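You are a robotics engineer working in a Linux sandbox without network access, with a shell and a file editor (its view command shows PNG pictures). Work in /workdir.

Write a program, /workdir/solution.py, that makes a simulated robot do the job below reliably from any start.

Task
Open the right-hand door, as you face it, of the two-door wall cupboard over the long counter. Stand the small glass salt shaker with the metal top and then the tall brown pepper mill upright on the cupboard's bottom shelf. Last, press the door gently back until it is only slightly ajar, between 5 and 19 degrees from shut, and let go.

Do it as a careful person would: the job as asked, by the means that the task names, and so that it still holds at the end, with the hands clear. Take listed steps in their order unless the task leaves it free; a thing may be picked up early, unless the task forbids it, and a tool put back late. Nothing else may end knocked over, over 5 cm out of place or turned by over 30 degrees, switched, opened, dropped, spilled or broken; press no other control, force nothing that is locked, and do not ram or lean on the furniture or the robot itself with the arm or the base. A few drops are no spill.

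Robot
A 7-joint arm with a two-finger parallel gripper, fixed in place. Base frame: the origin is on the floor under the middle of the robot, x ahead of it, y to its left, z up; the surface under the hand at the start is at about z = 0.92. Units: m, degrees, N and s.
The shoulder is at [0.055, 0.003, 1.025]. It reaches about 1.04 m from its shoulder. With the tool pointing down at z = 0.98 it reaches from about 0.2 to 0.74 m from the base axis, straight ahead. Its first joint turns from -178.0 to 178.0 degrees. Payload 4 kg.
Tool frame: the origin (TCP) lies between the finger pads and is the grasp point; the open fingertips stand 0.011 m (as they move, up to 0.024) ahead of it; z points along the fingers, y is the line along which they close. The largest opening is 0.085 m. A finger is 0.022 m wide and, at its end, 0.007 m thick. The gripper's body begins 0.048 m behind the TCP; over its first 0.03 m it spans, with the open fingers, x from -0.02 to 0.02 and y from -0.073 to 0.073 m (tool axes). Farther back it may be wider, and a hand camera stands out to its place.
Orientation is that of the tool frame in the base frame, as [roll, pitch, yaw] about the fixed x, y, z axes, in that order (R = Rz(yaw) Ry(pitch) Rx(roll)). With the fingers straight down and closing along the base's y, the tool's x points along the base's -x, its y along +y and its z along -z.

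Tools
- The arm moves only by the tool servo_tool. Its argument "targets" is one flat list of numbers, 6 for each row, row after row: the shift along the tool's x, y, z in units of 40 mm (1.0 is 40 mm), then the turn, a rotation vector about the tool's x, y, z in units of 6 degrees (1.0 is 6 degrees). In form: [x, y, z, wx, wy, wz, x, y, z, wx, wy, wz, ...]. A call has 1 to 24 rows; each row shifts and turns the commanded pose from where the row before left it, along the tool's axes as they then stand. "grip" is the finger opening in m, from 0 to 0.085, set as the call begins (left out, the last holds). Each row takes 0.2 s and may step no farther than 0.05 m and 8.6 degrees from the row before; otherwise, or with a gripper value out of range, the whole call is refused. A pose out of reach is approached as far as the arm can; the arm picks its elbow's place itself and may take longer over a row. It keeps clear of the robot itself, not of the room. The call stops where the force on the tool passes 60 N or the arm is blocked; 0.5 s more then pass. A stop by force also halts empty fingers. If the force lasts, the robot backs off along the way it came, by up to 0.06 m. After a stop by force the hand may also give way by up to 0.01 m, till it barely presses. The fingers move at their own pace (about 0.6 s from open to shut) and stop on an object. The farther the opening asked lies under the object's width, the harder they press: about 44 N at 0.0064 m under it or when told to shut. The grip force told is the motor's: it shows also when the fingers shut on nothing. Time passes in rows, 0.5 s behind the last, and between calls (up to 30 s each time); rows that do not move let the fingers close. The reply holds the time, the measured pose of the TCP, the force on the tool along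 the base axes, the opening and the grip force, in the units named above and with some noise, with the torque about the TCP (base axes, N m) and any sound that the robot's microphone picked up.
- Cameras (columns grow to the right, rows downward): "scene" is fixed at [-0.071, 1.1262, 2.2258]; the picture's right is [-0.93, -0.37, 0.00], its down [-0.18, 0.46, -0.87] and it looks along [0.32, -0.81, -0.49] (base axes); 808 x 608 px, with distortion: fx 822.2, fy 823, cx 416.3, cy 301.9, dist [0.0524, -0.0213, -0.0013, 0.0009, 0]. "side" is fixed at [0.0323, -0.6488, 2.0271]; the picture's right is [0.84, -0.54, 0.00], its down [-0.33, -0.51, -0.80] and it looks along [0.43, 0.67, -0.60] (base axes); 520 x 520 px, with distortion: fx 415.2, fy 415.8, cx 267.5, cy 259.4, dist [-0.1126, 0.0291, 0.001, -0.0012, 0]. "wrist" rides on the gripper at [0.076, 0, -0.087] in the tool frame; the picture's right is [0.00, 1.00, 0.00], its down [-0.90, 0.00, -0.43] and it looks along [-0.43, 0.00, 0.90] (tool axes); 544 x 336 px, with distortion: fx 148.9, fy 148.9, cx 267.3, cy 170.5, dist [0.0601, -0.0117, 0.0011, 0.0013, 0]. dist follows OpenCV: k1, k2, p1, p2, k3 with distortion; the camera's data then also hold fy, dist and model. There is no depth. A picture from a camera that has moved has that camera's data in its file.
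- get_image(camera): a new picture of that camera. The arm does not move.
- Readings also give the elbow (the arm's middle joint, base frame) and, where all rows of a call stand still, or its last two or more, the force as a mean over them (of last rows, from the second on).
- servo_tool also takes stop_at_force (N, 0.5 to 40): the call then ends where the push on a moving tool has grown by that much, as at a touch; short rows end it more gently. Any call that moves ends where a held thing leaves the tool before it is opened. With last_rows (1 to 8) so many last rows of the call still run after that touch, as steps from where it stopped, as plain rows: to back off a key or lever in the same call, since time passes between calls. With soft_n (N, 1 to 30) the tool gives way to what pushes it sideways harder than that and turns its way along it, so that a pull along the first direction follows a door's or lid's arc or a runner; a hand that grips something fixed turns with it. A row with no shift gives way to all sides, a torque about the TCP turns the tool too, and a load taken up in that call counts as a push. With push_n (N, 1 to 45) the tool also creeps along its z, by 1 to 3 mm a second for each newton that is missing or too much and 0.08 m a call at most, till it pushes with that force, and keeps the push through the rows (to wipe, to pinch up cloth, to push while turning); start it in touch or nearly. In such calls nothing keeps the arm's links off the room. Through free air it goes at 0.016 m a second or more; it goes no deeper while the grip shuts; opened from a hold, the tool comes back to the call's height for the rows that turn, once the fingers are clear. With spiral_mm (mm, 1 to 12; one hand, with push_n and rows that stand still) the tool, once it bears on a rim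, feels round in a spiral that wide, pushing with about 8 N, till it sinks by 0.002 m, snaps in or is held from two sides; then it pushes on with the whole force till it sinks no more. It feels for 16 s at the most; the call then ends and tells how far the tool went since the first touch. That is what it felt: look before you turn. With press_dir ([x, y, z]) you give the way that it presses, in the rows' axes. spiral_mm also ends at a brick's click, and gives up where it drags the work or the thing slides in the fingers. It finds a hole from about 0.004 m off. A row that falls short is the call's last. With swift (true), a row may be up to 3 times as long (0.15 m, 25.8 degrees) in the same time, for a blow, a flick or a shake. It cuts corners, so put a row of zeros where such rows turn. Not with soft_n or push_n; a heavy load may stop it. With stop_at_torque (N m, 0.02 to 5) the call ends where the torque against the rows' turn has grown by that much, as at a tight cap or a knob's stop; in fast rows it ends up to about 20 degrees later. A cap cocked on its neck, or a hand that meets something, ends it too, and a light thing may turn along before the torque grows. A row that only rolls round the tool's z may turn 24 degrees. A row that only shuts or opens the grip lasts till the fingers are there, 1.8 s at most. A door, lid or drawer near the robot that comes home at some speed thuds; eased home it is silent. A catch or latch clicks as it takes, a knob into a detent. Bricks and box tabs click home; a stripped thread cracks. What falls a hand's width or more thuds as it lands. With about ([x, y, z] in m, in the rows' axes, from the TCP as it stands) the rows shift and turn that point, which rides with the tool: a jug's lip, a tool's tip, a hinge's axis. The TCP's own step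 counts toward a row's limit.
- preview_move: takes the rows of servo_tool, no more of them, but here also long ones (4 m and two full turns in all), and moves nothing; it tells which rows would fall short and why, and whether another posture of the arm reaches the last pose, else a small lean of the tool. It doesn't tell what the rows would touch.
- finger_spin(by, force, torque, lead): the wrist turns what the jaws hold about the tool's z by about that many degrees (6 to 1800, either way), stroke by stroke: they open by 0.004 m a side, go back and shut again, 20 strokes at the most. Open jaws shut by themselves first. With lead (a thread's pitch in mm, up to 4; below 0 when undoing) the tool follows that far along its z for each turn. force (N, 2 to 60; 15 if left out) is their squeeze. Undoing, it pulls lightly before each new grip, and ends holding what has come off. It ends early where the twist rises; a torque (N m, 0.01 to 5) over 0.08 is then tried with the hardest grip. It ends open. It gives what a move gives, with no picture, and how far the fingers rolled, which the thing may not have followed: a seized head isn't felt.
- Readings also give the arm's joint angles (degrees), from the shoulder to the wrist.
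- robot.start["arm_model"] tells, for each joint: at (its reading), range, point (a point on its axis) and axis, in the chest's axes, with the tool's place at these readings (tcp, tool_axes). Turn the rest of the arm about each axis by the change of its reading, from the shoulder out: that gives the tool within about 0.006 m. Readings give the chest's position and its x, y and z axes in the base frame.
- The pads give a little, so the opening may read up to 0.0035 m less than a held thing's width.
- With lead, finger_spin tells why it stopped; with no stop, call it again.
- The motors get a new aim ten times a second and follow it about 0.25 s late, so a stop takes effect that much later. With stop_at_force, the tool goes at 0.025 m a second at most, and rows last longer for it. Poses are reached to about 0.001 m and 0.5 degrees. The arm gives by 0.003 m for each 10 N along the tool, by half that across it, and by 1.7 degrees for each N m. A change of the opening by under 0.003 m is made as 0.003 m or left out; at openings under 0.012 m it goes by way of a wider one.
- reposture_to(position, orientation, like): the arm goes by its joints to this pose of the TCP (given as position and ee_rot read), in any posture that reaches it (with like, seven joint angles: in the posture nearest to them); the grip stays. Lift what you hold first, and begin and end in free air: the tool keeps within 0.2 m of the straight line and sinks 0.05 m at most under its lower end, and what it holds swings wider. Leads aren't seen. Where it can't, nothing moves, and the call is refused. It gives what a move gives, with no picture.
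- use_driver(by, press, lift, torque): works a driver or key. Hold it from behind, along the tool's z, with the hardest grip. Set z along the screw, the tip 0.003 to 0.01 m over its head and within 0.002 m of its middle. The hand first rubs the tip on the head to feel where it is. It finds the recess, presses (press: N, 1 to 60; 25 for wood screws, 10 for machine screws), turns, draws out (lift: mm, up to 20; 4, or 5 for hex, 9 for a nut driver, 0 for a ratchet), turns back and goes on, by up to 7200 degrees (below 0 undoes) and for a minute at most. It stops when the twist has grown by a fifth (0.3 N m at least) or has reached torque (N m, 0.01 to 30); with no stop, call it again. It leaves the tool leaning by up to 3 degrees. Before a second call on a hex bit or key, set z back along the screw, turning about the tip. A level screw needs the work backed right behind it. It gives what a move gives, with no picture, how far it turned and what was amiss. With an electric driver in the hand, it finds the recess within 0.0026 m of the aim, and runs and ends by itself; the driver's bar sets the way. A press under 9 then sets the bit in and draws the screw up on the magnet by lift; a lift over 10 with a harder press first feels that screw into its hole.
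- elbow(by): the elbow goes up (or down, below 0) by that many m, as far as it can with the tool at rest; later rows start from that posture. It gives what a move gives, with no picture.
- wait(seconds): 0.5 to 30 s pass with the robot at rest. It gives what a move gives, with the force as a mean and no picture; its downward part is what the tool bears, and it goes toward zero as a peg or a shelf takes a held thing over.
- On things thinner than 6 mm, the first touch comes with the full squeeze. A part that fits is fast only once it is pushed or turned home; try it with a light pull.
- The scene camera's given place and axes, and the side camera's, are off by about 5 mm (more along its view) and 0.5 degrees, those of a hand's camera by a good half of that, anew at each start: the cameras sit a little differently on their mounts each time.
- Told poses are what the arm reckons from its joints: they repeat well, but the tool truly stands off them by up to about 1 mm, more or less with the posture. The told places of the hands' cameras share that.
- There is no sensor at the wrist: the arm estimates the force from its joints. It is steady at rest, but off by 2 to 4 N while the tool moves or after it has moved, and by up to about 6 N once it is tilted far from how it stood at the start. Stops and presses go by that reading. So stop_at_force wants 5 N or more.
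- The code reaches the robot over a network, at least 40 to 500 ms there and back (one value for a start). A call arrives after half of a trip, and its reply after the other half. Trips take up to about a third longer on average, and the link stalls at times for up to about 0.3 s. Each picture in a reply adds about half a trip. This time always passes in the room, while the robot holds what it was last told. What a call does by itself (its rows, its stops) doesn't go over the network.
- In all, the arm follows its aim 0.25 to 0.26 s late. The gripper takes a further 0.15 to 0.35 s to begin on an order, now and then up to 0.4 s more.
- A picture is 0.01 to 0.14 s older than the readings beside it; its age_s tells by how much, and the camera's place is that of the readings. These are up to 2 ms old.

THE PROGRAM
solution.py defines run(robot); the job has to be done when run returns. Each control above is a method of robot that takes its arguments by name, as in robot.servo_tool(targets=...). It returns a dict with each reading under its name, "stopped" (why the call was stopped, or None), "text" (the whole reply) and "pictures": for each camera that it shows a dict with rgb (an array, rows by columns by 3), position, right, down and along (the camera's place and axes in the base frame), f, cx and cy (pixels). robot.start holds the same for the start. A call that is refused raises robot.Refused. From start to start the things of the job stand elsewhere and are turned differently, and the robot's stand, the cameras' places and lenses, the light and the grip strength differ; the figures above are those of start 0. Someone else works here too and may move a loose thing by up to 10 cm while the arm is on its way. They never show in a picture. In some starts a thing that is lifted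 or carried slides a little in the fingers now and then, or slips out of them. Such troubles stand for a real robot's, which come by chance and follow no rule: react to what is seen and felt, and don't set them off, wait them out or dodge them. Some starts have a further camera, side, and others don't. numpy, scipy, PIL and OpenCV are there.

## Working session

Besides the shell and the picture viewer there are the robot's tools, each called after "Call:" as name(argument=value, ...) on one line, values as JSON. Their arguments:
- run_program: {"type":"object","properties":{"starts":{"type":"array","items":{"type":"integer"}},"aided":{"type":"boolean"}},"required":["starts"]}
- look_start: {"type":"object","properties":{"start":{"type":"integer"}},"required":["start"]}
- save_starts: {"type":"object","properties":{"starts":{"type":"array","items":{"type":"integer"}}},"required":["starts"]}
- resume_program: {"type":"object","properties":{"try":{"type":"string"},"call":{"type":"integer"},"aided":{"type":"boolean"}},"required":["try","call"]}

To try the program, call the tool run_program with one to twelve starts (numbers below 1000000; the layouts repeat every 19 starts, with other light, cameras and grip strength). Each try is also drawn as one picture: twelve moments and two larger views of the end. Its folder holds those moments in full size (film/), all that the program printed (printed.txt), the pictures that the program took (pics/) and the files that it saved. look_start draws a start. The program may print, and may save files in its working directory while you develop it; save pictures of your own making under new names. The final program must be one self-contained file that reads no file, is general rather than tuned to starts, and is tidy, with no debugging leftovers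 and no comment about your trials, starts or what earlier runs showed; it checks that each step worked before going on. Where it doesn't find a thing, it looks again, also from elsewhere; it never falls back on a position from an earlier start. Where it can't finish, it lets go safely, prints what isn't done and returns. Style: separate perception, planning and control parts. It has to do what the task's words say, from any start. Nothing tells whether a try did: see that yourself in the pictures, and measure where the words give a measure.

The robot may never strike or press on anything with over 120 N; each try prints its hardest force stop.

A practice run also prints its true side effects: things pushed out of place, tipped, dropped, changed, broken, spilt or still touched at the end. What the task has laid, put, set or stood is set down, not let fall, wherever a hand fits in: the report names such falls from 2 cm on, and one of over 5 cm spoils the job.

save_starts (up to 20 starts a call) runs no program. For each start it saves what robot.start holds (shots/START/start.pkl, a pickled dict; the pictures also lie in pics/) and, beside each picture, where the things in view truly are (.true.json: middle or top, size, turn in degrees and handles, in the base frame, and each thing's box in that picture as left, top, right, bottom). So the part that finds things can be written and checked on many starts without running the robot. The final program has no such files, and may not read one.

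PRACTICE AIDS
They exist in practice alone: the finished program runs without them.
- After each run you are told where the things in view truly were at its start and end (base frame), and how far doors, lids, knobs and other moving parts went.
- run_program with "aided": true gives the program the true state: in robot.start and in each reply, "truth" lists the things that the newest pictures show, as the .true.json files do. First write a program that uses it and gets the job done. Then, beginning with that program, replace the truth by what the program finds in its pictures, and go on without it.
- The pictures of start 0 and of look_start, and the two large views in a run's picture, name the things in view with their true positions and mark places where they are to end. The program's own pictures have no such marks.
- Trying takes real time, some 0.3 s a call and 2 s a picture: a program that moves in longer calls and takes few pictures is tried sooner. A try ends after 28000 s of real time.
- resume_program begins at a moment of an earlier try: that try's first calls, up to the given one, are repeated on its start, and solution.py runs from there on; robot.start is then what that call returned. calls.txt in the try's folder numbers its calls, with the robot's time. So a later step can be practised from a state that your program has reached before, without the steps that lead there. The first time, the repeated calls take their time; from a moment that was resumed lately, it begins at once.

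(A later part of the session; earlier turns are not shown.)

```bash
cd /workdir && cat src/b_perception.py
```

```text
# ======================================================================================
# Perception
# ======================================================================================

class Picture:
    """A camera's picture, made ready for matching outlines against it."""

    FINE, COARSE = 0.8, 1.8         # widths in pixels at which edges are looked for

    def __init__(self, data, centres, radii):
        """The balls given stand for the robot; what lies behind them is left out."""
        self.position = np.array(data["position"], float)
        self.axes = np.array([data["right"], data["down"], data["along"]], float)
        self.focal = np.array([data["f"], data.get("fy", data["f"])])
        self.centre = np.array([data["cx"], data["cy"]])
        height, width = data["rgb"].shape[:2]
        matrix = np.array([[self.focal[0], 0, self.centre[0]], [0, self.focal[1], self.centre[1]], [0, 0, 1]])
        maps = cv2.initUndistortRectifyMap(matrix, np.array(data.get("dist", np.zeros(5)), float), None, matrix,
                                           (width, height), cv2.CV_32FC1)
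        rgb = cv2.remap(data["rgb"], *maps, cv2.INTER_CUBIC, borderMode=cv2.BORDER_REPLICATE)
        red, green, blue = cv2.split(np.log(rgb.astype(np.float32) + 10))
        light, warmth, greenness = (red + green + blue) / 3, red - (green + blue) / 2, green - (red + blue) / 2
        reach = self._free_reach(width, height, centres, radii)
        reach[(maps[0] < 1) | (maps[0] > width - 2) | (maps[1] < 1) | (maps[1] > height - 2)] = 0
        smooth = [cv2.GaussianBlur(layer, (0, 0), 1.0) for layer in (light, warmth, greenness)]
        self.colours = cv2.merge(smooth + [reach])
        self.edges = {scale: cv2.merge([*self._edge_field([light, 1.5 * warmth], scale), reach])
                      for scale in (self.FINE, self.COARSE)}

    def _free_reach(self, width, height, centres, radii):
        """How far the camera sees at each pixel before it meets the robot."""
        pixels = np.stack(np.meshgrid(np.arange(1.5, width, 4), np.arange(1.5, height, 4)), -1)
        rays = np.concatenate([(pixels - self.centre) / self.focal, np.ones(pixels.shape[:2] + (1,))], -1) @ self.axes
        rays /= np.linalg.norm(rays, axis=-1, keepdims=True)
        offsets = centres - self.position
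        along, outside = rays @ offsets.T, (offsets ** 2).sum(1) - radii ** 2
        reach = np.where((along > 0) & (along ** 2 > outside) & (outside > 0), along, 9.0).min(-1, initial=9.0)
        return cv2.resize(reach.astype(np.float32), (width, height), interpolation=cv2.INTER_NEAREST)

    @staticmethod
    def _edge_field(layers, scale):
        """Each pixel's edge as a vector at twice its direction, as long as the edge stands out nearby."""
        xx = yy = xy = 0.0
        for layer in layers:
            down, right = np.gradient(cv2.GaussianBlur(layer, (0, 0), scale) * scale)
            xx, yy, xy = xx + right * right, yy + down * down, xy + right * down
        xx, yy, xy = (cv2.GaussianBlur(layer, (0, 0), 1.1 * scale) for layer in (xx, yy, xy))
        norm = xx + yy + 1.5 * cv2.GaussianBlur(xx + yy, (0, 0), 4 * scale) + 0.008 ** 2
        return (yy - xx) / norm, -2 * xy / norm

    def _sample(self, layers, points):
        """The layers at the points, 0 where these are hidden; whether they are seen; their slopes to the camera."""
        local = (points - self.position) @ self.axes.T
        slopes = local[..., :2] / np.maximum(local[..., 2:], 1e-3)
        pixels = np.clip(slopes * self.focal + self.centre, -9, 9999).reshape(-1, 2).astype(np.float32)
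        rows = np.pad(pixels, ((0, -len(pixels) % 512), (0, 0))).reshape(-1, 512, 2)
        values = cv2.remap(layers, rows, None, cv2.INTER_LINEAR).reshape(-1, layers.shape[2])[:len(pixels)]
        values = values.reshape(local.shape[:-1] + (-1,))
        seen = (local[..., 2] > 0.01) & (values[..., -1] ** 2 > (local * local).sum(-1))
        return values[..., :-1] * seen[..., None], seen, slopes

    def colour(self, points):
        """Light, warmth and greenness at the points, and whether they are seen."""
        return self._sample(self.colours, points)[:2]

    def alignment(self, points, tangents, scale):
        """How well an edge runs through each point along its tangent, from -1 to 1, and whether it is seen."""
        edges, seen, slopes = self._sample(self.edges[scale], points)
        local = tangents @ self.axes.T
        right, down = np.moveaxis(local[..., :2] - slopes * local[..., 2:], -1, 0)
        both = right * right + down * down + 1e-12
        return (edges[..., 0] * (right * right - down * down) + edges[..., 1] * 2 * right * down) / both, seen


def unit(vector):
    return vector / (np.linalg.norm(vector, axis=-1, keepdims=True) + 1e-12)


def lattice(*axes):
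    """All combinations of the values, one to a row."""
    return np.stack(np.meshgrid(*axes, indexing="ij"), -1).reshape(-1, len(axes))


def square(point, half):
    """The ranges of x and y around a point."""
    return (point[0] - half, point[0] + half), (point[1] - half, point[1] + half)


def in_batches(score, guesses, size=2000):
    return np.concatenate([score(guesses[k:k + size]) for k in range(0, len(guesses), size)])


def peaks(guesses, scores, apart, count):
    """The best guesses, each farther than apart from the better ones in one of its values."""
    scores, kept = scores.copy(), []
    while len(kept) < count and np.isfinite(scores).any():
        kept.append(guesses[scores.argmax()])
        scores[(np.abs(guesses - kept[-1]) <= apart).all(1)] = -np.inf
    return kept


def climb(score, guess, steps, rounds=4):
    """The best guess near the given one, and its score, by ever finer lattices."""
    offsets = lattice(*[np.unique(np.arange(-2, 3) * step) for step in steps])
    for _ in range(rounds):
        scores = score(guess + offsets)
        guess, offsets = guess + offsets[scores.argmax()], offsets / 2
    return guess, scores.max()


def search(score, guesses, apart, steps, count=5):
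    """The best fit and its score: the guesses are sifted by coarse edges, the best improved by fine ones."""
    scores = in_batches(lambda batch: score(batch, Picture.COARSE), guesses)
    return max((climb(lambda batch: score(batch, Picture.FINE), guess, steps)
                for guess in peaks(guesses, scores, apart, count)), key=lambda fit: fit[1])


def strokes(*lines):
    """Points along straight lines, each given by its ends and a count, and the tangents there."""
    points = [np.linspace(first, last, count) for first, last, count in lines]
    tangents = [np.tile(unit(np.subtract(last, first)), (count, 1)) for first, last, count in lines]
    return np.concatenate(points), np.concatenate(tangents)


class CupboardFinder:
    """Finds the kitchen frame and the door's angle by the edges of the counter and the cupboard.

    A guess is the hinge's x and y, the yaw, and a rise that makes up for the camera's error.
    """

    FRAME, SEEN_TOP = 0.071, 2.0    # width of the doors' frames; height up to which edges are used

    @classmethod
    def _door_score(cls, picture, hinges, yaws, mirrored, scale):
        """The match of a door that runs from each hinge along the y axis, turned by the yaw."""
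        flip = np.array([1.0, -1.0 if mirrored else 1.0, 1.0])
        low, rail, top, inner = DOOR_BOTTOM, DOOR_BOTTOM + cls.FRAME, cls.SEEN_TOP, DOOR_WIDTH - cls.FRAME
        points, tangents = strokes(
            ((0, 0.01, low), (0, DOOR_WIDTH - 0.01, low), 16), ((0, cls.FRAME, rail), (0, inner, rail), 10),
            ((0, 0, low), (0, 0, top), 16), ((0, DOOR_WIDTH, low), (0, DOOR_WIDTH, top), 16),
            ((0, cls.FRAME, rail), (0, cls.FRAME, top), 10), ((0, inner, rail), (0, inner, top), 10))
        hinges, yaws = hinges[:, None], yaws[:, None]
        face = picture.alignment(hinges + turned(points * flip, yaws), turned(tangents * flip, yaws), scale)[0]
        bar = cls._bar_score(picture, hinges + turned([*HANDLE_XY, 0.0] * flip, yaws), scale)
        return np.hstack([face, bar]).mean(1)

    @staticmethod
    def _bar_score(picture, feet, scale):
        """The match of points on both flanks of a handle's bar."""
        aside = HANDLE_RADIUS * unit(np.cross(feet - picture.position, UP))
        bar = feet + np.linspace(*HANDLE_ENDS, 14)[1:-1, None] * UP
        return picture.alignment(np.hstack([bar + aside, bar - aside]), UP, scale)[0]

    @classmethod
    def _score(cls, pictures, guesses, scale):
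        hinges, yaws = guesses[:, (0, 1, 3)], guesses[:, 2]
        others = hinges + turned([0.0, CUPBOARD_WIDTH, 0.0], yaws)
        return sum(cls._door_score(picture, origins, yaws, mirrored, scale) / 2
                   for picture in pictures for origins, mirrored in ((hinges, False), (others, True)))

    @staticmethod
    def _rim_score(pictures, points, inward):
        """How well the green counter's rim runs through the points."""
        total = 0.0
        for picture in pictures:
            (on, seen_on), (off, seen_off) = (picture.colour(points + step * inward) for step in (0.012, -0.012))
            greener = np.clip((on[..., 2] - off[..., 2]) / 0.06, -1, 1) * (seen_on & seen_off)
            edge = picture.alignment(points, np.cross(inward, UP), Picture.COARSE)[0]
            total += (greener * np.maximum(edge, 0)).mean(1)
        return total

    @classmethod
    def _counter_fronts(cls, pictures):
        """Lines that may be the counter's front edge: the yaw, and the distance from the base axis."""
        def score(lines):
            points = turned(vectors(lines[:, 1:], np.linspace(-0.8, 0.8, 60), COUNTER_Z), lines[:, :1])
            return cls._rim_score(pictures, points, turned([1.0, 0.0, 0.0], lines[:, :1]))
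        lines = lattice(np.arange(-90, 90) * DEG, np.arange(0.05, 0.6, 0.008))
        return peaks(lines, in_batches(score, lines), (6 * DEG, 0.04), 3)

    @classmethod
    def kitchen(cls, pictures):
        """The kitchen frame, looked for everywhere, and how well it matches."""
        right, left = ((COUNTER_FRONT, y, COUNTER_Z) for y in COUNTER_ENDS)
        back = np.array([0.25, 0.0, 0.0])
        rim, along = strokes((left + back, left, 10), (left, right, 50), (right, right + back, 10))

        def score(guesses, scale):
            origins, yaws = guesses[:, None, (0, 1, 3)], guesses[:, 2:3]
            return (cls._score(pictures, guesses, scale)
                    + cls._rim_score(pictures, origins + turned(rim, yaws), turned(np.cross(UP, along), yaws)))
        guesses = np.vstack([lattice(distance - COUNTER_FRONT + np.arange(-3, 4) * 0.008, np.arange(-0.9, 0.5, 0.01),
                                     yaw + np.arange(-2, 3) * DEG, [0.0])
                             for yaw, distance in cls._counter_fronts(pictures)])
        guesses[:, :2] = turned(guesses[:, :3], guesses[:, 2])[:, :2]
        guess, match = search(score, guesses, (0.015, 0.015, 5 * DEG, 1.0), (0.004, 0.004, 0.5 * DEG, 0.0))
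        return Kitchen(*guess[:3]), match

    @classmethod
    def refined(cls, picture, kitchen):
        """The kitchen frame from a close look at the shut doors, and how well it matches."""
        shifts = np.arange(-6, 7) * 0.008
        guesses = lattice(kitchen.x + shifts, kitchen.y + shifts, kitchen.yaw + np.arange(-2, 3) * DEG,
                          (-0.004, 0.0, 0.004))
        guess, match = search(lambda batch, scale: cls._score([picture], batch, scale), guesses,
                              (0.015, 0.015, 5 * DEG, 1.0), (0.003, 0.003, 0.4 * DEG, 0.002))
        # The handle's place is seen well, the yaw no better than it was known before.
        yaw = (guess[2] + kitchen.yaw) / 2
        hinge = Kitchen(*guess[:3]).to_base([*HANDLE_XY, 0.0]) - turned([*HANDLE_XY, 0.0], yaw)
        return Kitchen(*hinge[:2], yaw), match

    @classmethod
    def door(cls, pictures, kitchen, least=-1 * DEG, most=112 * DEG):
        """The right door's angle, and how well it matches."""
        def score(angles, scale):
            hinges = np.tile([kitchen.x, kitchen.y, 0.0], (len(angles), 1))
            return np.mean([cls._door_score(picture, hinges, kitchen.yaw + angles, False, scale)
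                            for picture in pictures], 0)
        angles = np.arange(least, most, 0.25 * DEG)
        scores = (score(angles, Picture.FINE) + score(angles, Picture.COARSE)) / 2
        return angles[scores.argmax()], scores.max()


def mount_error(picture, tcp, tool):
    """How far the hand's camera sits from its told place, in the tool frame, by the open finger pads."""
    y, out, tip, root = FULL_GAP / 2, FULL_GAP / 2 + 0.007, 0.0095, -0.028
    points, tangents = strokes(
        ((0.011, y + 0.001, tip), (0.011, out - 0.001, tip), 8),
        ((0.009, y, tip), (-0.009, y, tip), 10),
        ((-0.011, y, tip - 0.002), (-0.011, y, root + 0.004), 12),
        ((0.011, out, tip - 0.001), (0.011, out, tip - 0.009), 6),
        ((0.011, y + 0.0005, tip - 0.003), (0.011, y + 0.0005, root + 0.002), 6),
        ((0.011, y + 0.002, root), (0.011, out - 0.001, root), 4))
    points, tangents = (np.vstack([values, values * [1, -1, 1]]) for values in (points, tangents))

    def score(errors, scale):
        return picture.alignment(tcp + (points - errors[:, None]) @ tool.T, tangents @ tool.T, scale)[0].mean(1)
    return search(score, lattice(*[np.arange(-8, 9) * 0.0015] * 3), 0.003, (0.001,) * 3)


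def counter_colour(picture, kitchen):
    """A function that gives the counter's colour behind points, or NaN where the picture doesn't show counter."""
    free = lattice(np.arange(COUNTER_FRONT + 0.02, CLUTTER_FRONT, 0.02), np.arange(-0.45, 0.8, 0.02), [COUNTER_Z])
    colours, seen = picture.colour(kitchen.to_base(free))
    usual, eye = np.median(colours[seen], axis=0) if seen.sum() > 30 else np.nan, picture.position

    def behind(points):
        reach = (eye[2] - COUNTER_Z) / np.maximum(eye[2] - points[..., 2:], 1e-3)
        on_counter = kitchen.from_base(eye + reach * (points - eye))[..., :1] > COUNTER_FRONT + 0.01
        return np.where(on_counter, usual, np.nan) + np.zeros(3)
    return behind


@dataclass(frozen=True)
class Look:
    """How an item shows in pictures."""
    profile: tuple              # heights and radii up its side, as far as the rounded top
    rounding: float             # radius of the top's edge
    knob: tuple                 # height and radius of the metal ball on top
    body: tuple                 # heights between which it has its own colour
    warmer: float               # how much redder than the counter that colour is
    browner: tuple              # how much browner it is: too little, fitting from and to, too much
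    pale: bool                  # whether the body is paler than the top
    droop: float                # how far its top hangs when it lies


LOOKS = {
    SALT: Look(profile=((0.005, 0.0192), (0.058, 0.0173), (0.0735, 0.017)), rounding=0.012,
               knob=(0.073, 0.0162), body=(0.012, 0.042), warmer=0.1, browner=(-0.3, -0.1, 0.26, 0.4),
               pale=True, droop=3.5 * DEG),
    PEPPER: Look(profile=((0.0025, 0.027), (0.052, 0.0245), (0.12, 0.0213), (0.153, 0.0237)), rounding=0.013,
                 knob=(0.1745, 0.0065), body=(0.02, 0.15), warmer=0.25, browner=(0.1, 0.33, 0.8, 1.1),
                 pale=False, droop=1.6 * DEG)}


@dataclass(frozen=True)
class Sighting:
    """Where an item seems to be."""
    spot: Spot
    support: float              # by how much the pictures match better than chance, in all
    close: float                # the match in the first picture, the hand's


class ItemFinder:
    """Finds a round item by its outline and its colour. A search returns a Spot and its match."""

    CHANCE, CLEAR = 0.3, 0.36   # matches that mean nothing, and that can be relied on from near by
    OUTLINED = 0.24             # a match of the edges alone that can be relied on from very near

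    def __init__(self, item):
        self.item, self.look = item, LOOKS[item]
        heights, radii = np.transpose(self.look.profile)
        self.heights = np.linspace(heights[0], heights[-1], 12)[:, None]
        self.radii = np.interp(self.heights, heights, radii)
        self.slopes = np.gradient(self.radii[:, 0], self.heights[:, 0])[:, None]

    def outline(self, feet, axes, camera):
        """Points and tangents of the two flanks, the foot, the top and the knob as a camera sees them."""
        feet, axes = feet[:, None], axes[:, None]
        level = ((camera - feet) * axes).sum(-1, keepdims=True)
        towards = camera - feet - level * axes
        distance = np.linalg.norm(towards, axis=-1, keepdims=True) + 1e-6
        towards = towards / distance
        aside = np.cross(axes, towards)
        cosines = np.clip((self.radii + self.slopes * (level - self.heights)) / distance, -0.9, 0.9)
        parts = []
        for side in (1, -1):
            outward = cosines * towards + side * np.sqrt(1 - cosines ** 2) * aside
            parts.append((feet + self.heights * axes + self.radii * outward, axes + self.slopes * outward))
        angles = np.linspace(-60, 60, 7)[:, None] * DEG
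        outward = np.cos(angles) * np.sign(level) * towards + np.sin(angles) * aside
        parts.append((feet + self.heights[0] * axes + self.radii[0] * outward, np.cross(axes, outward)))
        top = self.heights[-1], self.radii[-1] - self.look.rounding, self.look.rounding, angles
        knob = self.look.knob[0], 0.0, self.look.knob[1], 2.6 * angles
        for height, ring, radius, turns in (top, knob):
            view = unit(feet + height * axes - camera)
            normals = np.cos(turns) * np.cross(aside, view) + np.sin(turns) * aside
            outward = unit(normals - (normals * axes).sum(-1, keepdims=True) * axes)
            parts.append((feet + height * axes + ring * outward + radius * normals, np.cross(normals, view)))
        return parts

    def _edge_score(self, picture, feet, axes, scale):
        one, other, foot, top, knob = (picture.alignment(*part, scale)[0].mean(1)
                                       for part in self.outline(feet, axes, picture.position))
        return 0.17 * (one + other + np.minimum(one, other) + foot + top) + 0.15 * knob

    def _patches(self, picture, feet, axes):
        """Points as a camera sees them: within the item's four sides, just beyond, on its knob, and up its face."""
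        feet, axes, radius = feet[:, None], axes[:, None], self.item.radius
        view = unit(feet + self.item.height / 2 * axes - picture.position)
        aside = unit(np.cross(view, axes))
        along, across = np.cross(aside, view), np.linspace(-0.4, 0.4, 4)[:, None] * radius * aside
        body = feet + np.linspace(*self.look.body, 4)[:, None] * axes
        top = feet + self.heights[-1] * axes + across
        order = np.arange(0.5, 16)[:, None]
        spiral = 0.8 * np.sqrt(order / 16) * (np.cos(2.4 * order) * aside + np.sin(2.4 * order) * along)
        facing = np.stack([0.87 * np.cross(aside, axes) + share * aside for share in (-0.45, 0.0, 0.45)])
        return (np.stack([body + 0.35 * radius * aside, body - 0.35 * radius * aside, body, top]),
                np.stack([body + 1.6 * radius * aside, body - 1.6 * radius * aside,
                          feet + across - 1.5 * radius * along, top + 1.5 * radius * along]),
                feet + self.look.knob[0] * axes + self.look.knob[1] * spiral,
                body + 0.85 * radius * facing)

    def _colour_score(self, picture, feet, axes, ground=None):
        """How well the item's colour stands out on all four sides, and its metal glints.

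        With the ground's colour given, it counts against the item where something else surrounds it.
        """
        patches = self._patches(picture, feet, axes)
        colours, seen = zip(*map(picture.colour, patches))
        (inside, beside, knob, face), (seen_inside, seen_beside, seen_knob, seen_face) = colours, seen
        lighter, warmer, _ = np.moveaxis(inside - beside, -1, 0)
        fit = np.minimum(np.clip(warmer / self.look.warmer, -1, 1),
                         np.interp(warmer - 0.15 * lighter, self.look.browner, (-1, 1, 1, -1)))
        sides = (fit * (seen_inside & seen_beside)).mean(2)
        glint = np.clip((knob[..., 0].std(1) - 0.06) / 0.12, 0, 1) * seen_knob.all(1)
        score = 0.2 * sides.mean(0) + 0.06 * sides.min(0) + 0.14 * glint * np.clip(2 * sides.mean(0), 0, 1)
        if self.look.pale:
            plain_view = seen_face.all((0, 2)) & seen_knob.all(1) & (seen_beside.mean((0, 2)) > 0.7)
            score -= plain_view * self._pallor_faults(face[..., 0], knob[..., 0], beside[..., 0], axes)
        if ground is not None:
            lighter, warmer, _ = np.moveaxis(beside - ground(patches[1]), -1, 0)
            foreign = np.clip(np.maximum((np.abs(lighter) - 0.35) / 0.3, (warmer - 0.06) / 0.07), 0, 1)
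            score -= 0.5 * np.nan_to_num(foreign * seen_beside).mean((0, 2))
        return score

    @staticmethod
    def _pallor_faults(face, knob, beside, axes):
        """What speaks against an evenly pale body under a dark top. Lying, the body catches more light."""
        uneven = (face.std(2).mean(0) - 0.1) / 0.15
        dark_body = (0.3 - 0.5 * axes[:, 2] - face.mean((0, 2)) + knob.mean(1)) / 0.35
        light_top = (np.median(knob, 1) - np.median(beside, (0, 2)) - 0.05) / 0.25
        return np.array([0.15, 0.2, 0.2]) @ np.clip([uneven, dark_body, light_top], 0, 1)

    def _search(self, pictures, place, guesses, apart, steps, tint, count=4):
        """place turns guesses into feet and axes; tint scores the colours in a picture for these."""
        def score(batch, scale):
            placed = place(batch)
            return np.mean([self._edge_score(picture, *placed, scale) + tint(picture, *placed)
                            for picture in pictures], 0)
        if len(guesses) > 4000:
            likeness = in_batches(lambda batch: tint(pictures[0], *place(batch)), guesses)
            guesses = guesses[np.argsort(-likeness)[:4000]]
        guess, match = search(score, guesses, apart, steps, count)
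        return Spot(*(values[0] for values in place(guess[None]))), match

    def standing(self, pictures, kitchen, area, level=COUNTER_Z):
        """Upright in an area of the kitchen frame, given as the ranges of x and y."""
        def place(guesses):
            return kitchen.to_base(vectors(*guesses.T, level)), np.tile(UP, (len(guesses), 1))

        def tint(*placed):
            return self._colour_score(*placed) if level == COUNTER_Z else 0.0
        guesses = lattice(*(np.arange(low, high + 0.001, 0.006) for low, high in area))
        return self._search(pictures, place, guesses, 0.02, (0.003, 0.003), tint)

    def lying(self, pictures, kitchen, area, headings=np.arange(0, 360, 10) * DEG, wary=True):
        """On its side on the counter, with its middle in the area and its top along one of the headings.

        A wary search wants bare counter around the item, so as not to take a part of something else for it.
        """
        grounds = {picture: counter_colour(picture, kitchen) if wary else None for picture in pictures}

        def place(guesses):
            axes = turned([np.cos(self.look.droop), 0.0, -np.sin(self.look.droop)], guesses[:, 2])
            below = kitchen.to_base(vectors(*guesses.T[:2], COUNTER_Z + self.item.radius))
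            return below - axes * [1.0, 1.0, 0.0] * self.item.height / 2, axes

        def tint(picture, feet, axes):
            return self._colour_score(picture, feet, axes, grounds[picture])
        guesses = lattice(*(np.arange(low, high + 0.001, 0.008) for low, high in area), headings)
        return self._search(pictures, place, guesses, (0.03, 0.03, 60 * DEG), (0.003, 0.003, 3 * DEG), tint, 8)

    def again(self, pictures, kitchen, spot, leeway, wary=False):
        """Much as it is at a spot on the counter, within a leeway."""
        area = square(kitchen.from_base(spot.point(self.item.height / 2)), leeway)
        if spot.upright:
            return self.standing(pictures, kitchen, area)
        return self.lying(pictures, kitchen, area, spot.heading + np.array([-8, 0, 8]) * DEG, wary)

    def outlined(self, picture, spot):
        """Whether a close picture shows the item's outline at a spot. Against the light, its colour doesn't show."""
        return self._edge_score(picture, spot.foot[None], spot.axis[None], Picture.FINE)[0] > self.OUTLINED

    def sightings(self, pictures, kitchen, area, upright):
        """The best find in each picture of an area of the counter, held against all of them."""
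        found = []
        for picture in pictures:
            spot, match = (self.standing if upright else self.lying)([picture], kitchen, area)
            if match > self.CHANCE:
                spots, matches = zip(*(self.again([other], kitchen, spot, 0.024, wary=True) for other in pictures))
                support = np.maximum(np.array(matches) - self.CHANCE, 0).sum()
                found.append(Sighting(spots[0] if matches[0] > self.CLEAR else spot, support, matches[0]))
        return found

    def held(self, picture, tcp, tool, hand):
        """How far the foot of the item between the fingers hangs below the TCP, and the match."""
        axis = np.cos(hand.dip) * tool[:, 0] - np.sin(hand.dip) * tool[:, 2]

        def score(guesses, scale):
            feet = tcp - guesses[:, :1] * axis + guesses[:, 1:] * np.cross(axis, tool[:, 1])
            return (self._edge_score(picture, feet, np.tile(axis, (len(feet), 1)), scale)
                    - 0.04 * (guesses[:, 1] / 0.005) ** 2)
        guesses = lattice(np.arange(hand.drop - 0.006, self.item.height - 0.008, 0.001), np.arange(-2, 3) * 0.002)
        guess, match = search(score, guesses, (0.005, 0.01), (0.0005, 0.001))
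        return guess[0], match


class Eyes:
    """Takes pictures and makes them ready."""

    def __init__(self, robot, arm, driver):
        self.robot, self.arm, self.driver = robot, arm, driver
        self.cameras = sorted(robot.start["pictures"], key=lambda camera: camera != "wrist")
        self.mount_errors = []

    def _ready(self, camera, data):
        body, (tcp, tool) = Body(Hand(self.driver.gap)), self.driver.frame
        if camera == "wrist":
            if self.driver.gap > FULL_GAP - 0.001 and len(self.mount_errors) < 5:
                self.mount_errors.append(mount_error(Picture(data, np.zeros((0, 3)), np.zeros(0)), tcp, tool)[0])
            data = {**data, "position": data["position"] + tool @ np.median(self.mount_errors or [np.zeros(3)], axis=0)}
        return Picture(data, body.centres(self.arm.forward(self.driver.posture[None]))[0], body.radii)

    def first(self):
        """The pictures given at the start, the hand's first."""
        return [self._ready(camera, self.robot.start["pictures"][camera]) for camera in self.cameras]

    def look(self, camera="wrist"):
        return self._ready(camera, self.robot.get_image(camera=camera)["pictures"][camera])

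    def look_round(self):
        """New pictures from all cameras, the hand's first."""
        return [self.look(camera) for camera in self.cameras]
```

```bash
cd /workdir && sed -n 1,380p src/c_planning.py
```

```text
# ======================================================================================
# Planning
# ======================================================================================

def box_distance(points, low, high):
    x, y, z = (np.maximum(np.maximum(low[k] - points[..., k], points[..., k] - high[k]), 0)
               for k in range(3))
    return np.sqrt(x * x + y * y + z * z)


def rod_distance(points, start, end):
    along, offset = np.subtract(end, start), points - start
    share = np.clip((offset * along).sum(-1) / (along * along).sum(-1), 0, 1)
    return np.linalg.norm(offset - share[..., None] * along, axis=-1)


def cone_distance(points, middle, heights, radii):
    up = points[..., 2] - COUNTER_Z
    aside = np.linalg.norm(points[..., :2] - middle, axis=-1) - np.interp(up, heights, radii)
    return np.hypot(np.maximum(aside, 0), np.maximum(up - heights[-1], 0))


def item_distance(points, item, spot):
    offset = points - spot.foot
    along = offset @ spot.axis
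    aside = np.sqrt(np.maximum((offset * offset).sum(-1) - along * along, 0))
    return np.hypot(np.maximum(aside - item.radius, 0), np.maximum(np.maximum(-along, along - item.height), 0))


class Clearance:
    """Distances of the arm, the hand and its load, all taken as balls, from their surroundings."""

    FURNITURE = (                                                       # boxes, kitchen frame
        ((COUNTER_FRONT, -0.70, 0.0), (0.4, 0.9, COUNTER_Z)),           # counter
        ((0.14, -0.90, 0.0), (0.4, 0.9, 1.22)),                         # bottles at the wall
        ((-0.50, 0.86, 0.0), (0.4, 2.0, 1.15)),                         # cooker and pans
        ((-0.20, 0.85, 1.55), (0.4, 2.0, 2.5)),                         # cooker hood
        ((0.26, -2.0, 0.0), (0.4, 2.0, 2.5)),                           # wall and its rail
        ((-2.0, -2.0, 0.0), (0.4, -0.80, 2.5)),                         # end wall
        ((DOOR_THICKNESS, 0.0, DOOR_BOTTOM), (0.4, 0.4, SHELF_Z)),      # bottom shelf
        ((0.0, 0.0, DOOR_BOTTOM), (0.4, 0.028, 2.5)),                   # side and hinges
        ((0.03, 0.0, 1.694), (0.4, 0.4, 2.5)),                          # upper shelves
        ((0.0, 0.4, DOOR_BOTTOM), (0.4, CUPBOARD_WIDTH, 2.5)),          # left half
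        ((-0.045, 0.428, 1.485), (0.0, 0.442, 1.655)))                  # left handle
    ROUND_WARE = (                                                      # cooking things next to the free strip
        ((-0.028, 0.098), (0.0, 0.04, 0.115), (0.06, 0.098, 0.12)),     # bowl
        ((-0.068, -0.348), (0.0, 0.145), (0.045, 0.068)),               # jug
        ((-0.068, -0.152), (0.018,), (0.09,)))                          # trivet
    FLAT_WARE = (
        ((-0.13, 0.232, 0.0), (0.045, 0.455, 0.939)),                   # scale
        ((-0.1, -0.455, 0.0), (-0.07, -0.4, 1.06)))                     # the jug's handle
    LOOSE = ((COUNTER_FRONT + 0.01, -0.9, 0.0), (0.4, 0.9, COUNTER_Z + PEPPER.height))
    DOOR = (((0.0, 0.0, DOOR_BOTTOM), (DOOR_THICKNESS, DOOR_WIDTH, DOOR_TOP)),
            ((-0.045, 0.355, 1.485), (0.0, 0.369, 1.655)))
    STAND = (((-0.05, 0.16, 0.7), (-0.05, 0.16, 1.5), 0.032),           # rods, base frame: mast
             ((-0.025, 0.125, 1.55), (-0.025, 0.195, 1.55), 0.072))    # head on the mast

    def __init__(self, room, hand, aloft=False):
        """Aloft, the space that loose things may take up on the counter is shunned as well.

        It is out of bounds while an item's place is unknown, and else counts as a little tight.
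        """
        self.room = room
        self.boxes = self.FURNITURE + (((room.clutter, -0.9, 0.0), (0.4, 0.9, 1.075)),)
        all_known = len(room.spots) + bool(hand.item) == 2
        self.loose_gap = np.inf if not aloft else 0.033 if all_known else -np.inf
        self.body = Body(hand)
        self.radii = self.body.radii

    def __call__(self, links, door=None):
        """The clearance of each ball. With door angles given, the fingers may touch the door."""
        balls, shoulder, elbow = self.body.centres(links), links[2][:, 1:2], links[2][:, 3:4]
        local = self.room.kitchen.from_base(balls)
        gaps = [box_distance(local, *box) for box in self.boxes]
        gaps += [item_distance(balls, item, spot) for item, spot in self.room.spots.items()]
        if self.room.clutter > CLUTTER_FRONT:
            gaps += [cone_distance(local, *cone) + self.room.brush for cone in self.ROUND_WARE]
            gaps += [box_distance(local, *box) + self.room.brush for box in self.FLAT_WARE]
        on_door = turned(local, -self.room.door if door is None else -door[:, None])
        to_door = np.minimum(*(box_distance(on_door, *box) for box in self.DOOR))
        if door is not None:
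            to_door[:, Body.FINGERS] = np.inf
        to_self = np.minimum(rod_distance(balls, shoulder, elbow),
                             rod_distance(balls, shoulder, shoulder - [0.0, 0.0, 0.4])) - 0.06
        to_self[:, :8] = np.inf
        for start, end, radius in self.STAND:
            to_self = np.minimum(to_self, rod_distance(balls, start, end) - radius)
        gaps += [to_door, np.maximum(box_distance(local, *self.LOOSE), self.loose_gap + self.radii)]
        # The arm also watches out for the robot itself, so half the margin will do there.
        return np.minimum(np.minimum.reduce(gaps) - self.radii, 2 * (to_self - self.radii))


@dataclass
class Option:
    """One way to do a manoeuvre."""
    cost: float
    choice: np.ndarray
    first: np.ndarray           # the posture at its beginning


class Manoeuvre:
    """A family of tool paths for the servo, one for each choice of values within bounds."""
    bounds = ()

    def path(self, choice):
        """The poses, with the steps along the last axis but one."""
        raise NotImplementedError

    def doors(self, choice):
        """The door's angle at each step, where the hand works the door."""
        return None

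    def dislike(self, choice):
        """The cost of a choice as such."""
        return 0.0

    def stages(self, room):
        """The room and the hand at each step."""
        raise NotImplementedError


def steps_between(first, last, count):
    """count evenly spaced poses after first, up to last."""
    share = np.arange(1, count + 1)[:, None] / count
    return first[..., None, :] + share * (last - first)[..., None, :]


class View(Manoeuvre):
    """Aim the hand's camera at a point of the kitchen frame.

    Chosen are the hand's heading and dip, and its distance from the point.
    """

    def __init__(self, room, point, headings, dips, distances):
        self.kitchen, self.point = room.kitchen, np.asarray(point, float)
        self.bounds = (headings, dips, distances)

    def path(self, choice):
        heading, dip, distance = choice[..., :1], choice[..., 1:2], choice[..., 2:3]
        return drawn_back(self.kitchen.pose(self.point, heading, dip), distance)

    def dislike(self, choice):
        low, high = np.array(self.bounds).T
        return (((2 * choice - low - high) / (high - low)) ** 2).sum(-1)

    def stages(self, room):
        return [(room, Hand())]


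class Pull(Manoeuvre):
    """Take the handle, swing the door, and draw back. The hand swivels on the round bar.

    Chosen are the door's final angle, the hand's heading against the door at first and at last,
    and its dip.
    """
    GAP, RELEASE_GAP, HEIGHT, RETREAT = 0.05, 0.032, 1.55, 0.09
    PAD_MIDDLE = 0.003          # how far ahead of the TCP the bar is held
    APPROACH, ARC = 4, 20

    def __init__(self, room, final_angles):
        self.kitchen, self.door = room.kitchen, room.door
        self.bounds = (final_angles, (-25 * DEG, 20 * DEG), (-68 * DEG, 20 * DEG), (-40 * DEG, 0.0))

    def doors(self, choice):
        share = np.r_[np.zeros(self.APPROACH), np.linspace(0, 1, self.ARC + 1), np.ones(3)]
        return self.door + share * (choice[..., :1] - self.door)

    def path(self, choice):
        door = self.doors(choice)
        share = (door - self.door) / (choice[..., :1] - self.door)
        heading = door + choice[..., 1:2] + share * (choice[..., 2:3] - choice[..., 1:2])
        poses = self.kitchen.pose(turned([*HANDLE_XY, self.HEIGHT], door), heading, choice[..., 3:4])
        back = np.r_[np.linspace(0.13, 0, self.APPROACH + 1), np.zeros(self.ARC), np.linspace(0, self.RETREAT, 4)[1:]]
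        return shifted(poses, back + self.PAD_MIDDLE)

    def dislike(self, choice):
        final, first, last, dip = choice.T
        return (3.0 * (self.bounds[0][1] - final) + 12.0 * np.maximum(88 * DEG - final, 0) + 3.0 * first ** 2
                + 0.5 * (dip + 15 * DEG) ** 2 + 8.0 * np.maximum(-last - 45 * DEG, 0) ** 2)

    def stages(self, room):
        return ([(room, Hand(self.GAP))] * (self.APPROACH + 1) + [(room, Hand(0.012))] * (self.ARC - 1)
                + [(room, Hand(self.RELEASE_GAP))] * 4)


class Press(Manoeuvre):
    """Press the door towards shut with the closed fingertips on its bottom rail, and draw back.

    Chosen are the distance from the hinge, the hand's heading against the door at first and at
    last, and its dip.
    """
    HEIGHT, STAND_OFF = 1.495, 0.07
    APPROACH, ARC = 2, 20
    bounds = ((0.22, 0.29), (-60 * DEG, 30 * DEG), (-35 * DEG, 35 * DEG), (-60 * DEG, -5 * DEG))

    def __init__(self, room, final):
        self.kitchen, self.door, self.final = room.kitchen, room.door, final

    def doors(self, choice):
        angles = np.r_[[self.door] * self.APPROACH, np.linspace(self.door, self.final, self.ARC + 1),
                       [self.final] * 2]
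        return np.broadcast_to(angles, choice.shape[:-1] + angles.shape)

    def path(self, choice):
        door, dip = self.doors(choice), choice[..., 3:4]
        share = (door - self.door) / (self.final - self.door)
        slant = choice[..., 1:2] + share * (choice[..., 2:3] - choice[..., 1:2])
        tip = ((0.024 * np.cos(dip) + 0.011 * np.abs(np.sin(dip))) * np.cos(slant)
               + 0.007 * np.abs(np.sin(slant)))
        off = self.STAND_OFF * np.r_[1.0, 0.5, np.zeros(self.ARC + 1), 0.6, 1.2]
        on_door = vectors(-tip - off, choice[..., :1], self.HEIGHT + 0.02 * np.sin(dip))
        return self.kitchen.pose(turned(on_door, door), door + slant, dip)

    def dislike(self, choice):
        radius, first, last, dip = choice.T
        return 5.0 * (0.29 - radius) + 1.0 * first ** 2 + 3.0 * last ** 2 + (dip + 25 * DEG) ** 2

    def stages(self, room):
        return [(room, Hand(0.0))] * (self.APPROACH + self.ARC + 3)


class Grasp(Manoeuvre):
    """Come down to an item from a look from above, grip it, and go on with it. style picks one of several kinds."""
    NEAR, GRIP = 4, 6
    HIGH_Z = 1.16
    LOWEST = 0.027              # height of the TCP that keeps the fingertips off the counter

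    def __init__(self, room, item, style):
        self.kitchen, self.item, self.spot, self.style = room.kitchen, item, room.spots[item], style

    def anew(self, room):
        """The same, for where the item is in another state of the room."""
        return type(self)(room, self.item, self.style)

    def inward(self, point):
        """How far the middle of the free strip lies from a point, along the kitchen's x."""
        return (COUNTER_FRONT + CLUTTER_FRONT) / 2 - 0.01 - self.kitchen.from_base(point)[0]

    def there_and_on(self, grip, distance, look, lower, inwards, rises):
        """The way down to the grip, from a distance with a dip to look at; and on by the given shifts."""
        share = np.array([1.0, 0.72, 0.45, 0.2, 0.03, 0.0, 0.0])
        approach = drawn_back(grip, np.array([0.085, 0.085, 0.085, 0.08, 0.06, 0.03, 0.0]) + share * (distance - 0.085))
        approach[..., 2] += share * (self.HIGH_Z - lower - approach[..., :1, 2])
        approach[..., 4] += share * (look - grip[..., 4])
        shifts = turned(vectors(inwards, 0.0, rises), self.kitchen.yaw)
        return np.concatenate([approach, grip + vectors(*np.moveaxis(shifts, -1, 0), 0.0, 0.0)], -2)

    def stages(self, room):
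        room = replace(room, clutter=max(room.clutter, self.kitchen.from_base(self.point)[0] + self.free_behind))
        return ([(room, Hand(self.gap))] * (self.NEAR + 1) + [(room.without(self.item), Hand(self.gap))] * 2
                + [(room.without(self.item), self.hand)] * 5)


class Pick(Grasp):
    """Grip an item so that it is upright when the hand is at a given dip, and lift it.

    Chosen are the heading; how far the item is brought towards the middle of the free strip on its way up;
    the distance and the dip for the look from above; and how much lower than usual a steep hand stays,
    to pass under the door.
    """
    LIFT = 0.21
    STEEP_DIPS = (35 * DEG, 55 * DEG, 80 * DEG)
    RISING_DIPS = (-12 * DEG, -22 * DEG)    # these lend the arm more reach for an item that lies
    STEEP_REACH = 0.036         # how far down from an item's top a steep hand can grip it
    MISFIT = (-0.009, 0.004)    # by how much the fingers' gap on the item may differ from its width

    def __init__(self, room, item, dip):
        super().__init__(room, item, dip)
        spot, drop = self.spot, item.height - self.STEEP_REACH if dip in self.STEEP_DIPS else item.grip_height
        self.hand = Hand(item.grip_width, item, dip, drop)
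        self.point, self.dip = spot.point(drop), dip + np.arccos(spot.axis[2])
        self.point[2] = max(self.point[2], COUNTER_Z + self.LOWEST)
        self.gap = FULL_GAP if spot.upright else min(item.grip_width + 0.03, FULL_GAP)
        self.free_behind = 0.055 if self.dip < 30 * DEG else 0.16   # so far the counter is taken to be free
        self.bounds = ((-np.pi, np.pi) if spot.upright else (spot.heading,) * 2, sorted((0.0, self.inward(self.point))),
                       (0.09, 0.16), 0.7 * self.dip + np.array([10, 45]) * DEG,
                       (0.0, 0.0 if self.dip < 30 * DEG else 0.1))

    def path(self, choice):
        heading, inward, distance, look, lower = (choice[..., k:k + 1] for k in range(5))
        return self.there_and_on(vectors(*self.point, heading, self.dip), distance, look, lower,
                                 inward * [0.0, 0.3, 0.7, 1.0, 1.0], (self.LIFT - lower) * [0.1, 0.3, 0.5, 0.75, 1.0])

    def dislike(self, choice):
        _, inward, distance, look, lower = choice.T
        return (12.0 * np.abs(self.inward(self.point) - inward) + 60.0 * (distance - 0.13) ** 2
                + 3.0 * (look - np.mean(self.bounds[3])) ** 2 + 8.0 * lower)


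class Drag(Grasp):
    """Grip an item that lies against the cooking things from whichever end is free, slide it out, and let go.

    Chosen are where along it the fingers grip; the hand's slew against it, its dip and its height; and
    how far it is slid.
    """
    BRUSHES = (0.008, 0.025)    # the kinds: by how much the margin round the cooking things is cut
    OUT = Grasp.GRIP + 3
    MISFIT = (-0.018, 0.016)

    def __init__(self, room, item, brush):
        super().__init__(room, item, brush)
        self.hand, self.gap = Hand(item.grip_width), item.grip_width + 0.022
        self.point, self.free_behind = self.spot.point(item.height / 2), 0.16
        self.bounds = ((0.012, item.height - 0.022), (-20 * DEG, 20 * DEG), (35 * DEG, 85 * DEG), (self.LOWEST, 0.044),
                       sorted(self.inward(self.point) * np.array([0.5, 1.0])))

    def path(self, choice):
        along, slew, dip, height, inward = (choice[..., k:k + 1] for k in range(5))
        x, y, _ = np.moveaxis(self.spot.point(along[..., None]), -1, 0)
        heading = self.spot.heading + slew + np.pi * (along > self.item.height / 2)
        return self.there_and_on(vectors(x, y, COUNTER_Z + height, heading, dip), 0.1, 0.5 * dip + 40 * DEG, 0.0,
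                                 inward * [0.3, 0.65, 1.0, 1.0, 1.0], [0.0, 0.0, 0.0, 0.1, 0.19])

    def dislike(self, choice):
        _, slew, _, height, inward = choice.T
        return 15.0 * slew ** 2 + 200.0 * (height - self.LOWEST) + 12.0 * np.abs(self.inward(self.point) - inward)

    def stages(self, room):
        return super().stages(replace(room, brush=self.style))


class Place(Manoeuvre):
    """Carry the held item in over the shelf, set it down and draw back.

    Chosen are its place in the kitchen frame, the heading, and a slight lean that lends the arm more reach.
    """
    OVER, DOWN = 5, 6
    SURFACE = SHELF_Z

    def __init__(self, room, hand):
        self.kitchen, self.hand = room.kitchen, hand
        self.gap = hand.item.grip_width + 0.02
        self.bounds = ((0.04 + hand.item.radius, 0.12), hand.item.lane, (-40 * DEG, 40 * DEG), (0.0, 6 * DEG))

    def spot(self, choice):
        return Spot(self.kitchen.to_base([choice[0], choice[1], self.SURFACE]))

    def down(self, choice):
        x, y, heading, lean = (choice[..., k:k + 1] for k in range(4))
        height = self.SURFACE + self.hand.drop + lean * self.hand.item.radius
        return shifted(self.kitchen.pose(vectors(x, y, height), heading, self.hand.dip - lean), lean * self.hand.drop)

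    def path(self, choice):
        back = np.r_[np.linspace(1, 0, self.OVER + 1), 0.0, 0.25, 0.5, 0.75, 1.0]
        up = np.array([1.0, 1.0, 1.0, 1.0, 0.75, 0.5, 0.0, 0.1, 0.3, 0.6, 0.9])
        return shifted(self.down(choice), back * (choice[..., :1] + 0.07) / np.cos(choice[..., 2:3]),
                       up * self.hand.item.hover)

    def dislike(self, choice):
        x, y, heading, lean = choice.T
        leave_room = 10.0 * (self.bounds[1][1] - y) if self.hand.item is SALT else 0.0
        from_below = 4.0 * max(-3 * DEG - self.hand.dip, 0)
        return 30.0 * np.maximum(0.10 - x, 0) + 0.5 * heading ** 2 + 25.0 * lean + leave_room + from_below

    def stages(self, room):
        return [(room, self.hand)] * (self.OVER + 1) + [(room, Hand(self.gap))] * 5


class SetDown(Place):
    """Stand the held item on the free part of the counter, and draw back and up."""
    SURFACE = COUNTER_Z

    def __init__(self, room, hand):
        super().__init__(room, hand)
        self.others = [spot.point(item.height / 2) for item, spot in room.spots.items()]
        self.bounds = ((-0.34, -0.22), (-0.2, 0.5), (-np.pi, np.pi), (0.0, 0.0))

    def path(self, choice):
        poses = drawn_back(self.down(choice), np.r_[np.zeros(self.DOWN + 1), 0.04, 0.08, 0.1, 0.1])
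        poses[..., 2] += [0.15, 0.12, 0.095, 0.07, 0.045, 0.02, 0.0, 0.0, 0.0, 0.0, 0.0]
        poses[..., -2:, 2] += [0.5, 1.0] * np.maximum(Grasp.HIGH_Z - poses[..., -1:, 2], 0)
        return poses

    def dislike(self, choice):
        points = self.down(choice)[:, 0, :3]
        crowding = sum(np.maximum(0.25 - np.linalg.norm(points - other, axis=1), 0) for other in self.others)
        return 20.0 * (crowding + np.maximum(np.abs(np.linalg.norm(points[:, :2], axis=1) - 0.5) - 0.05, 0))
```

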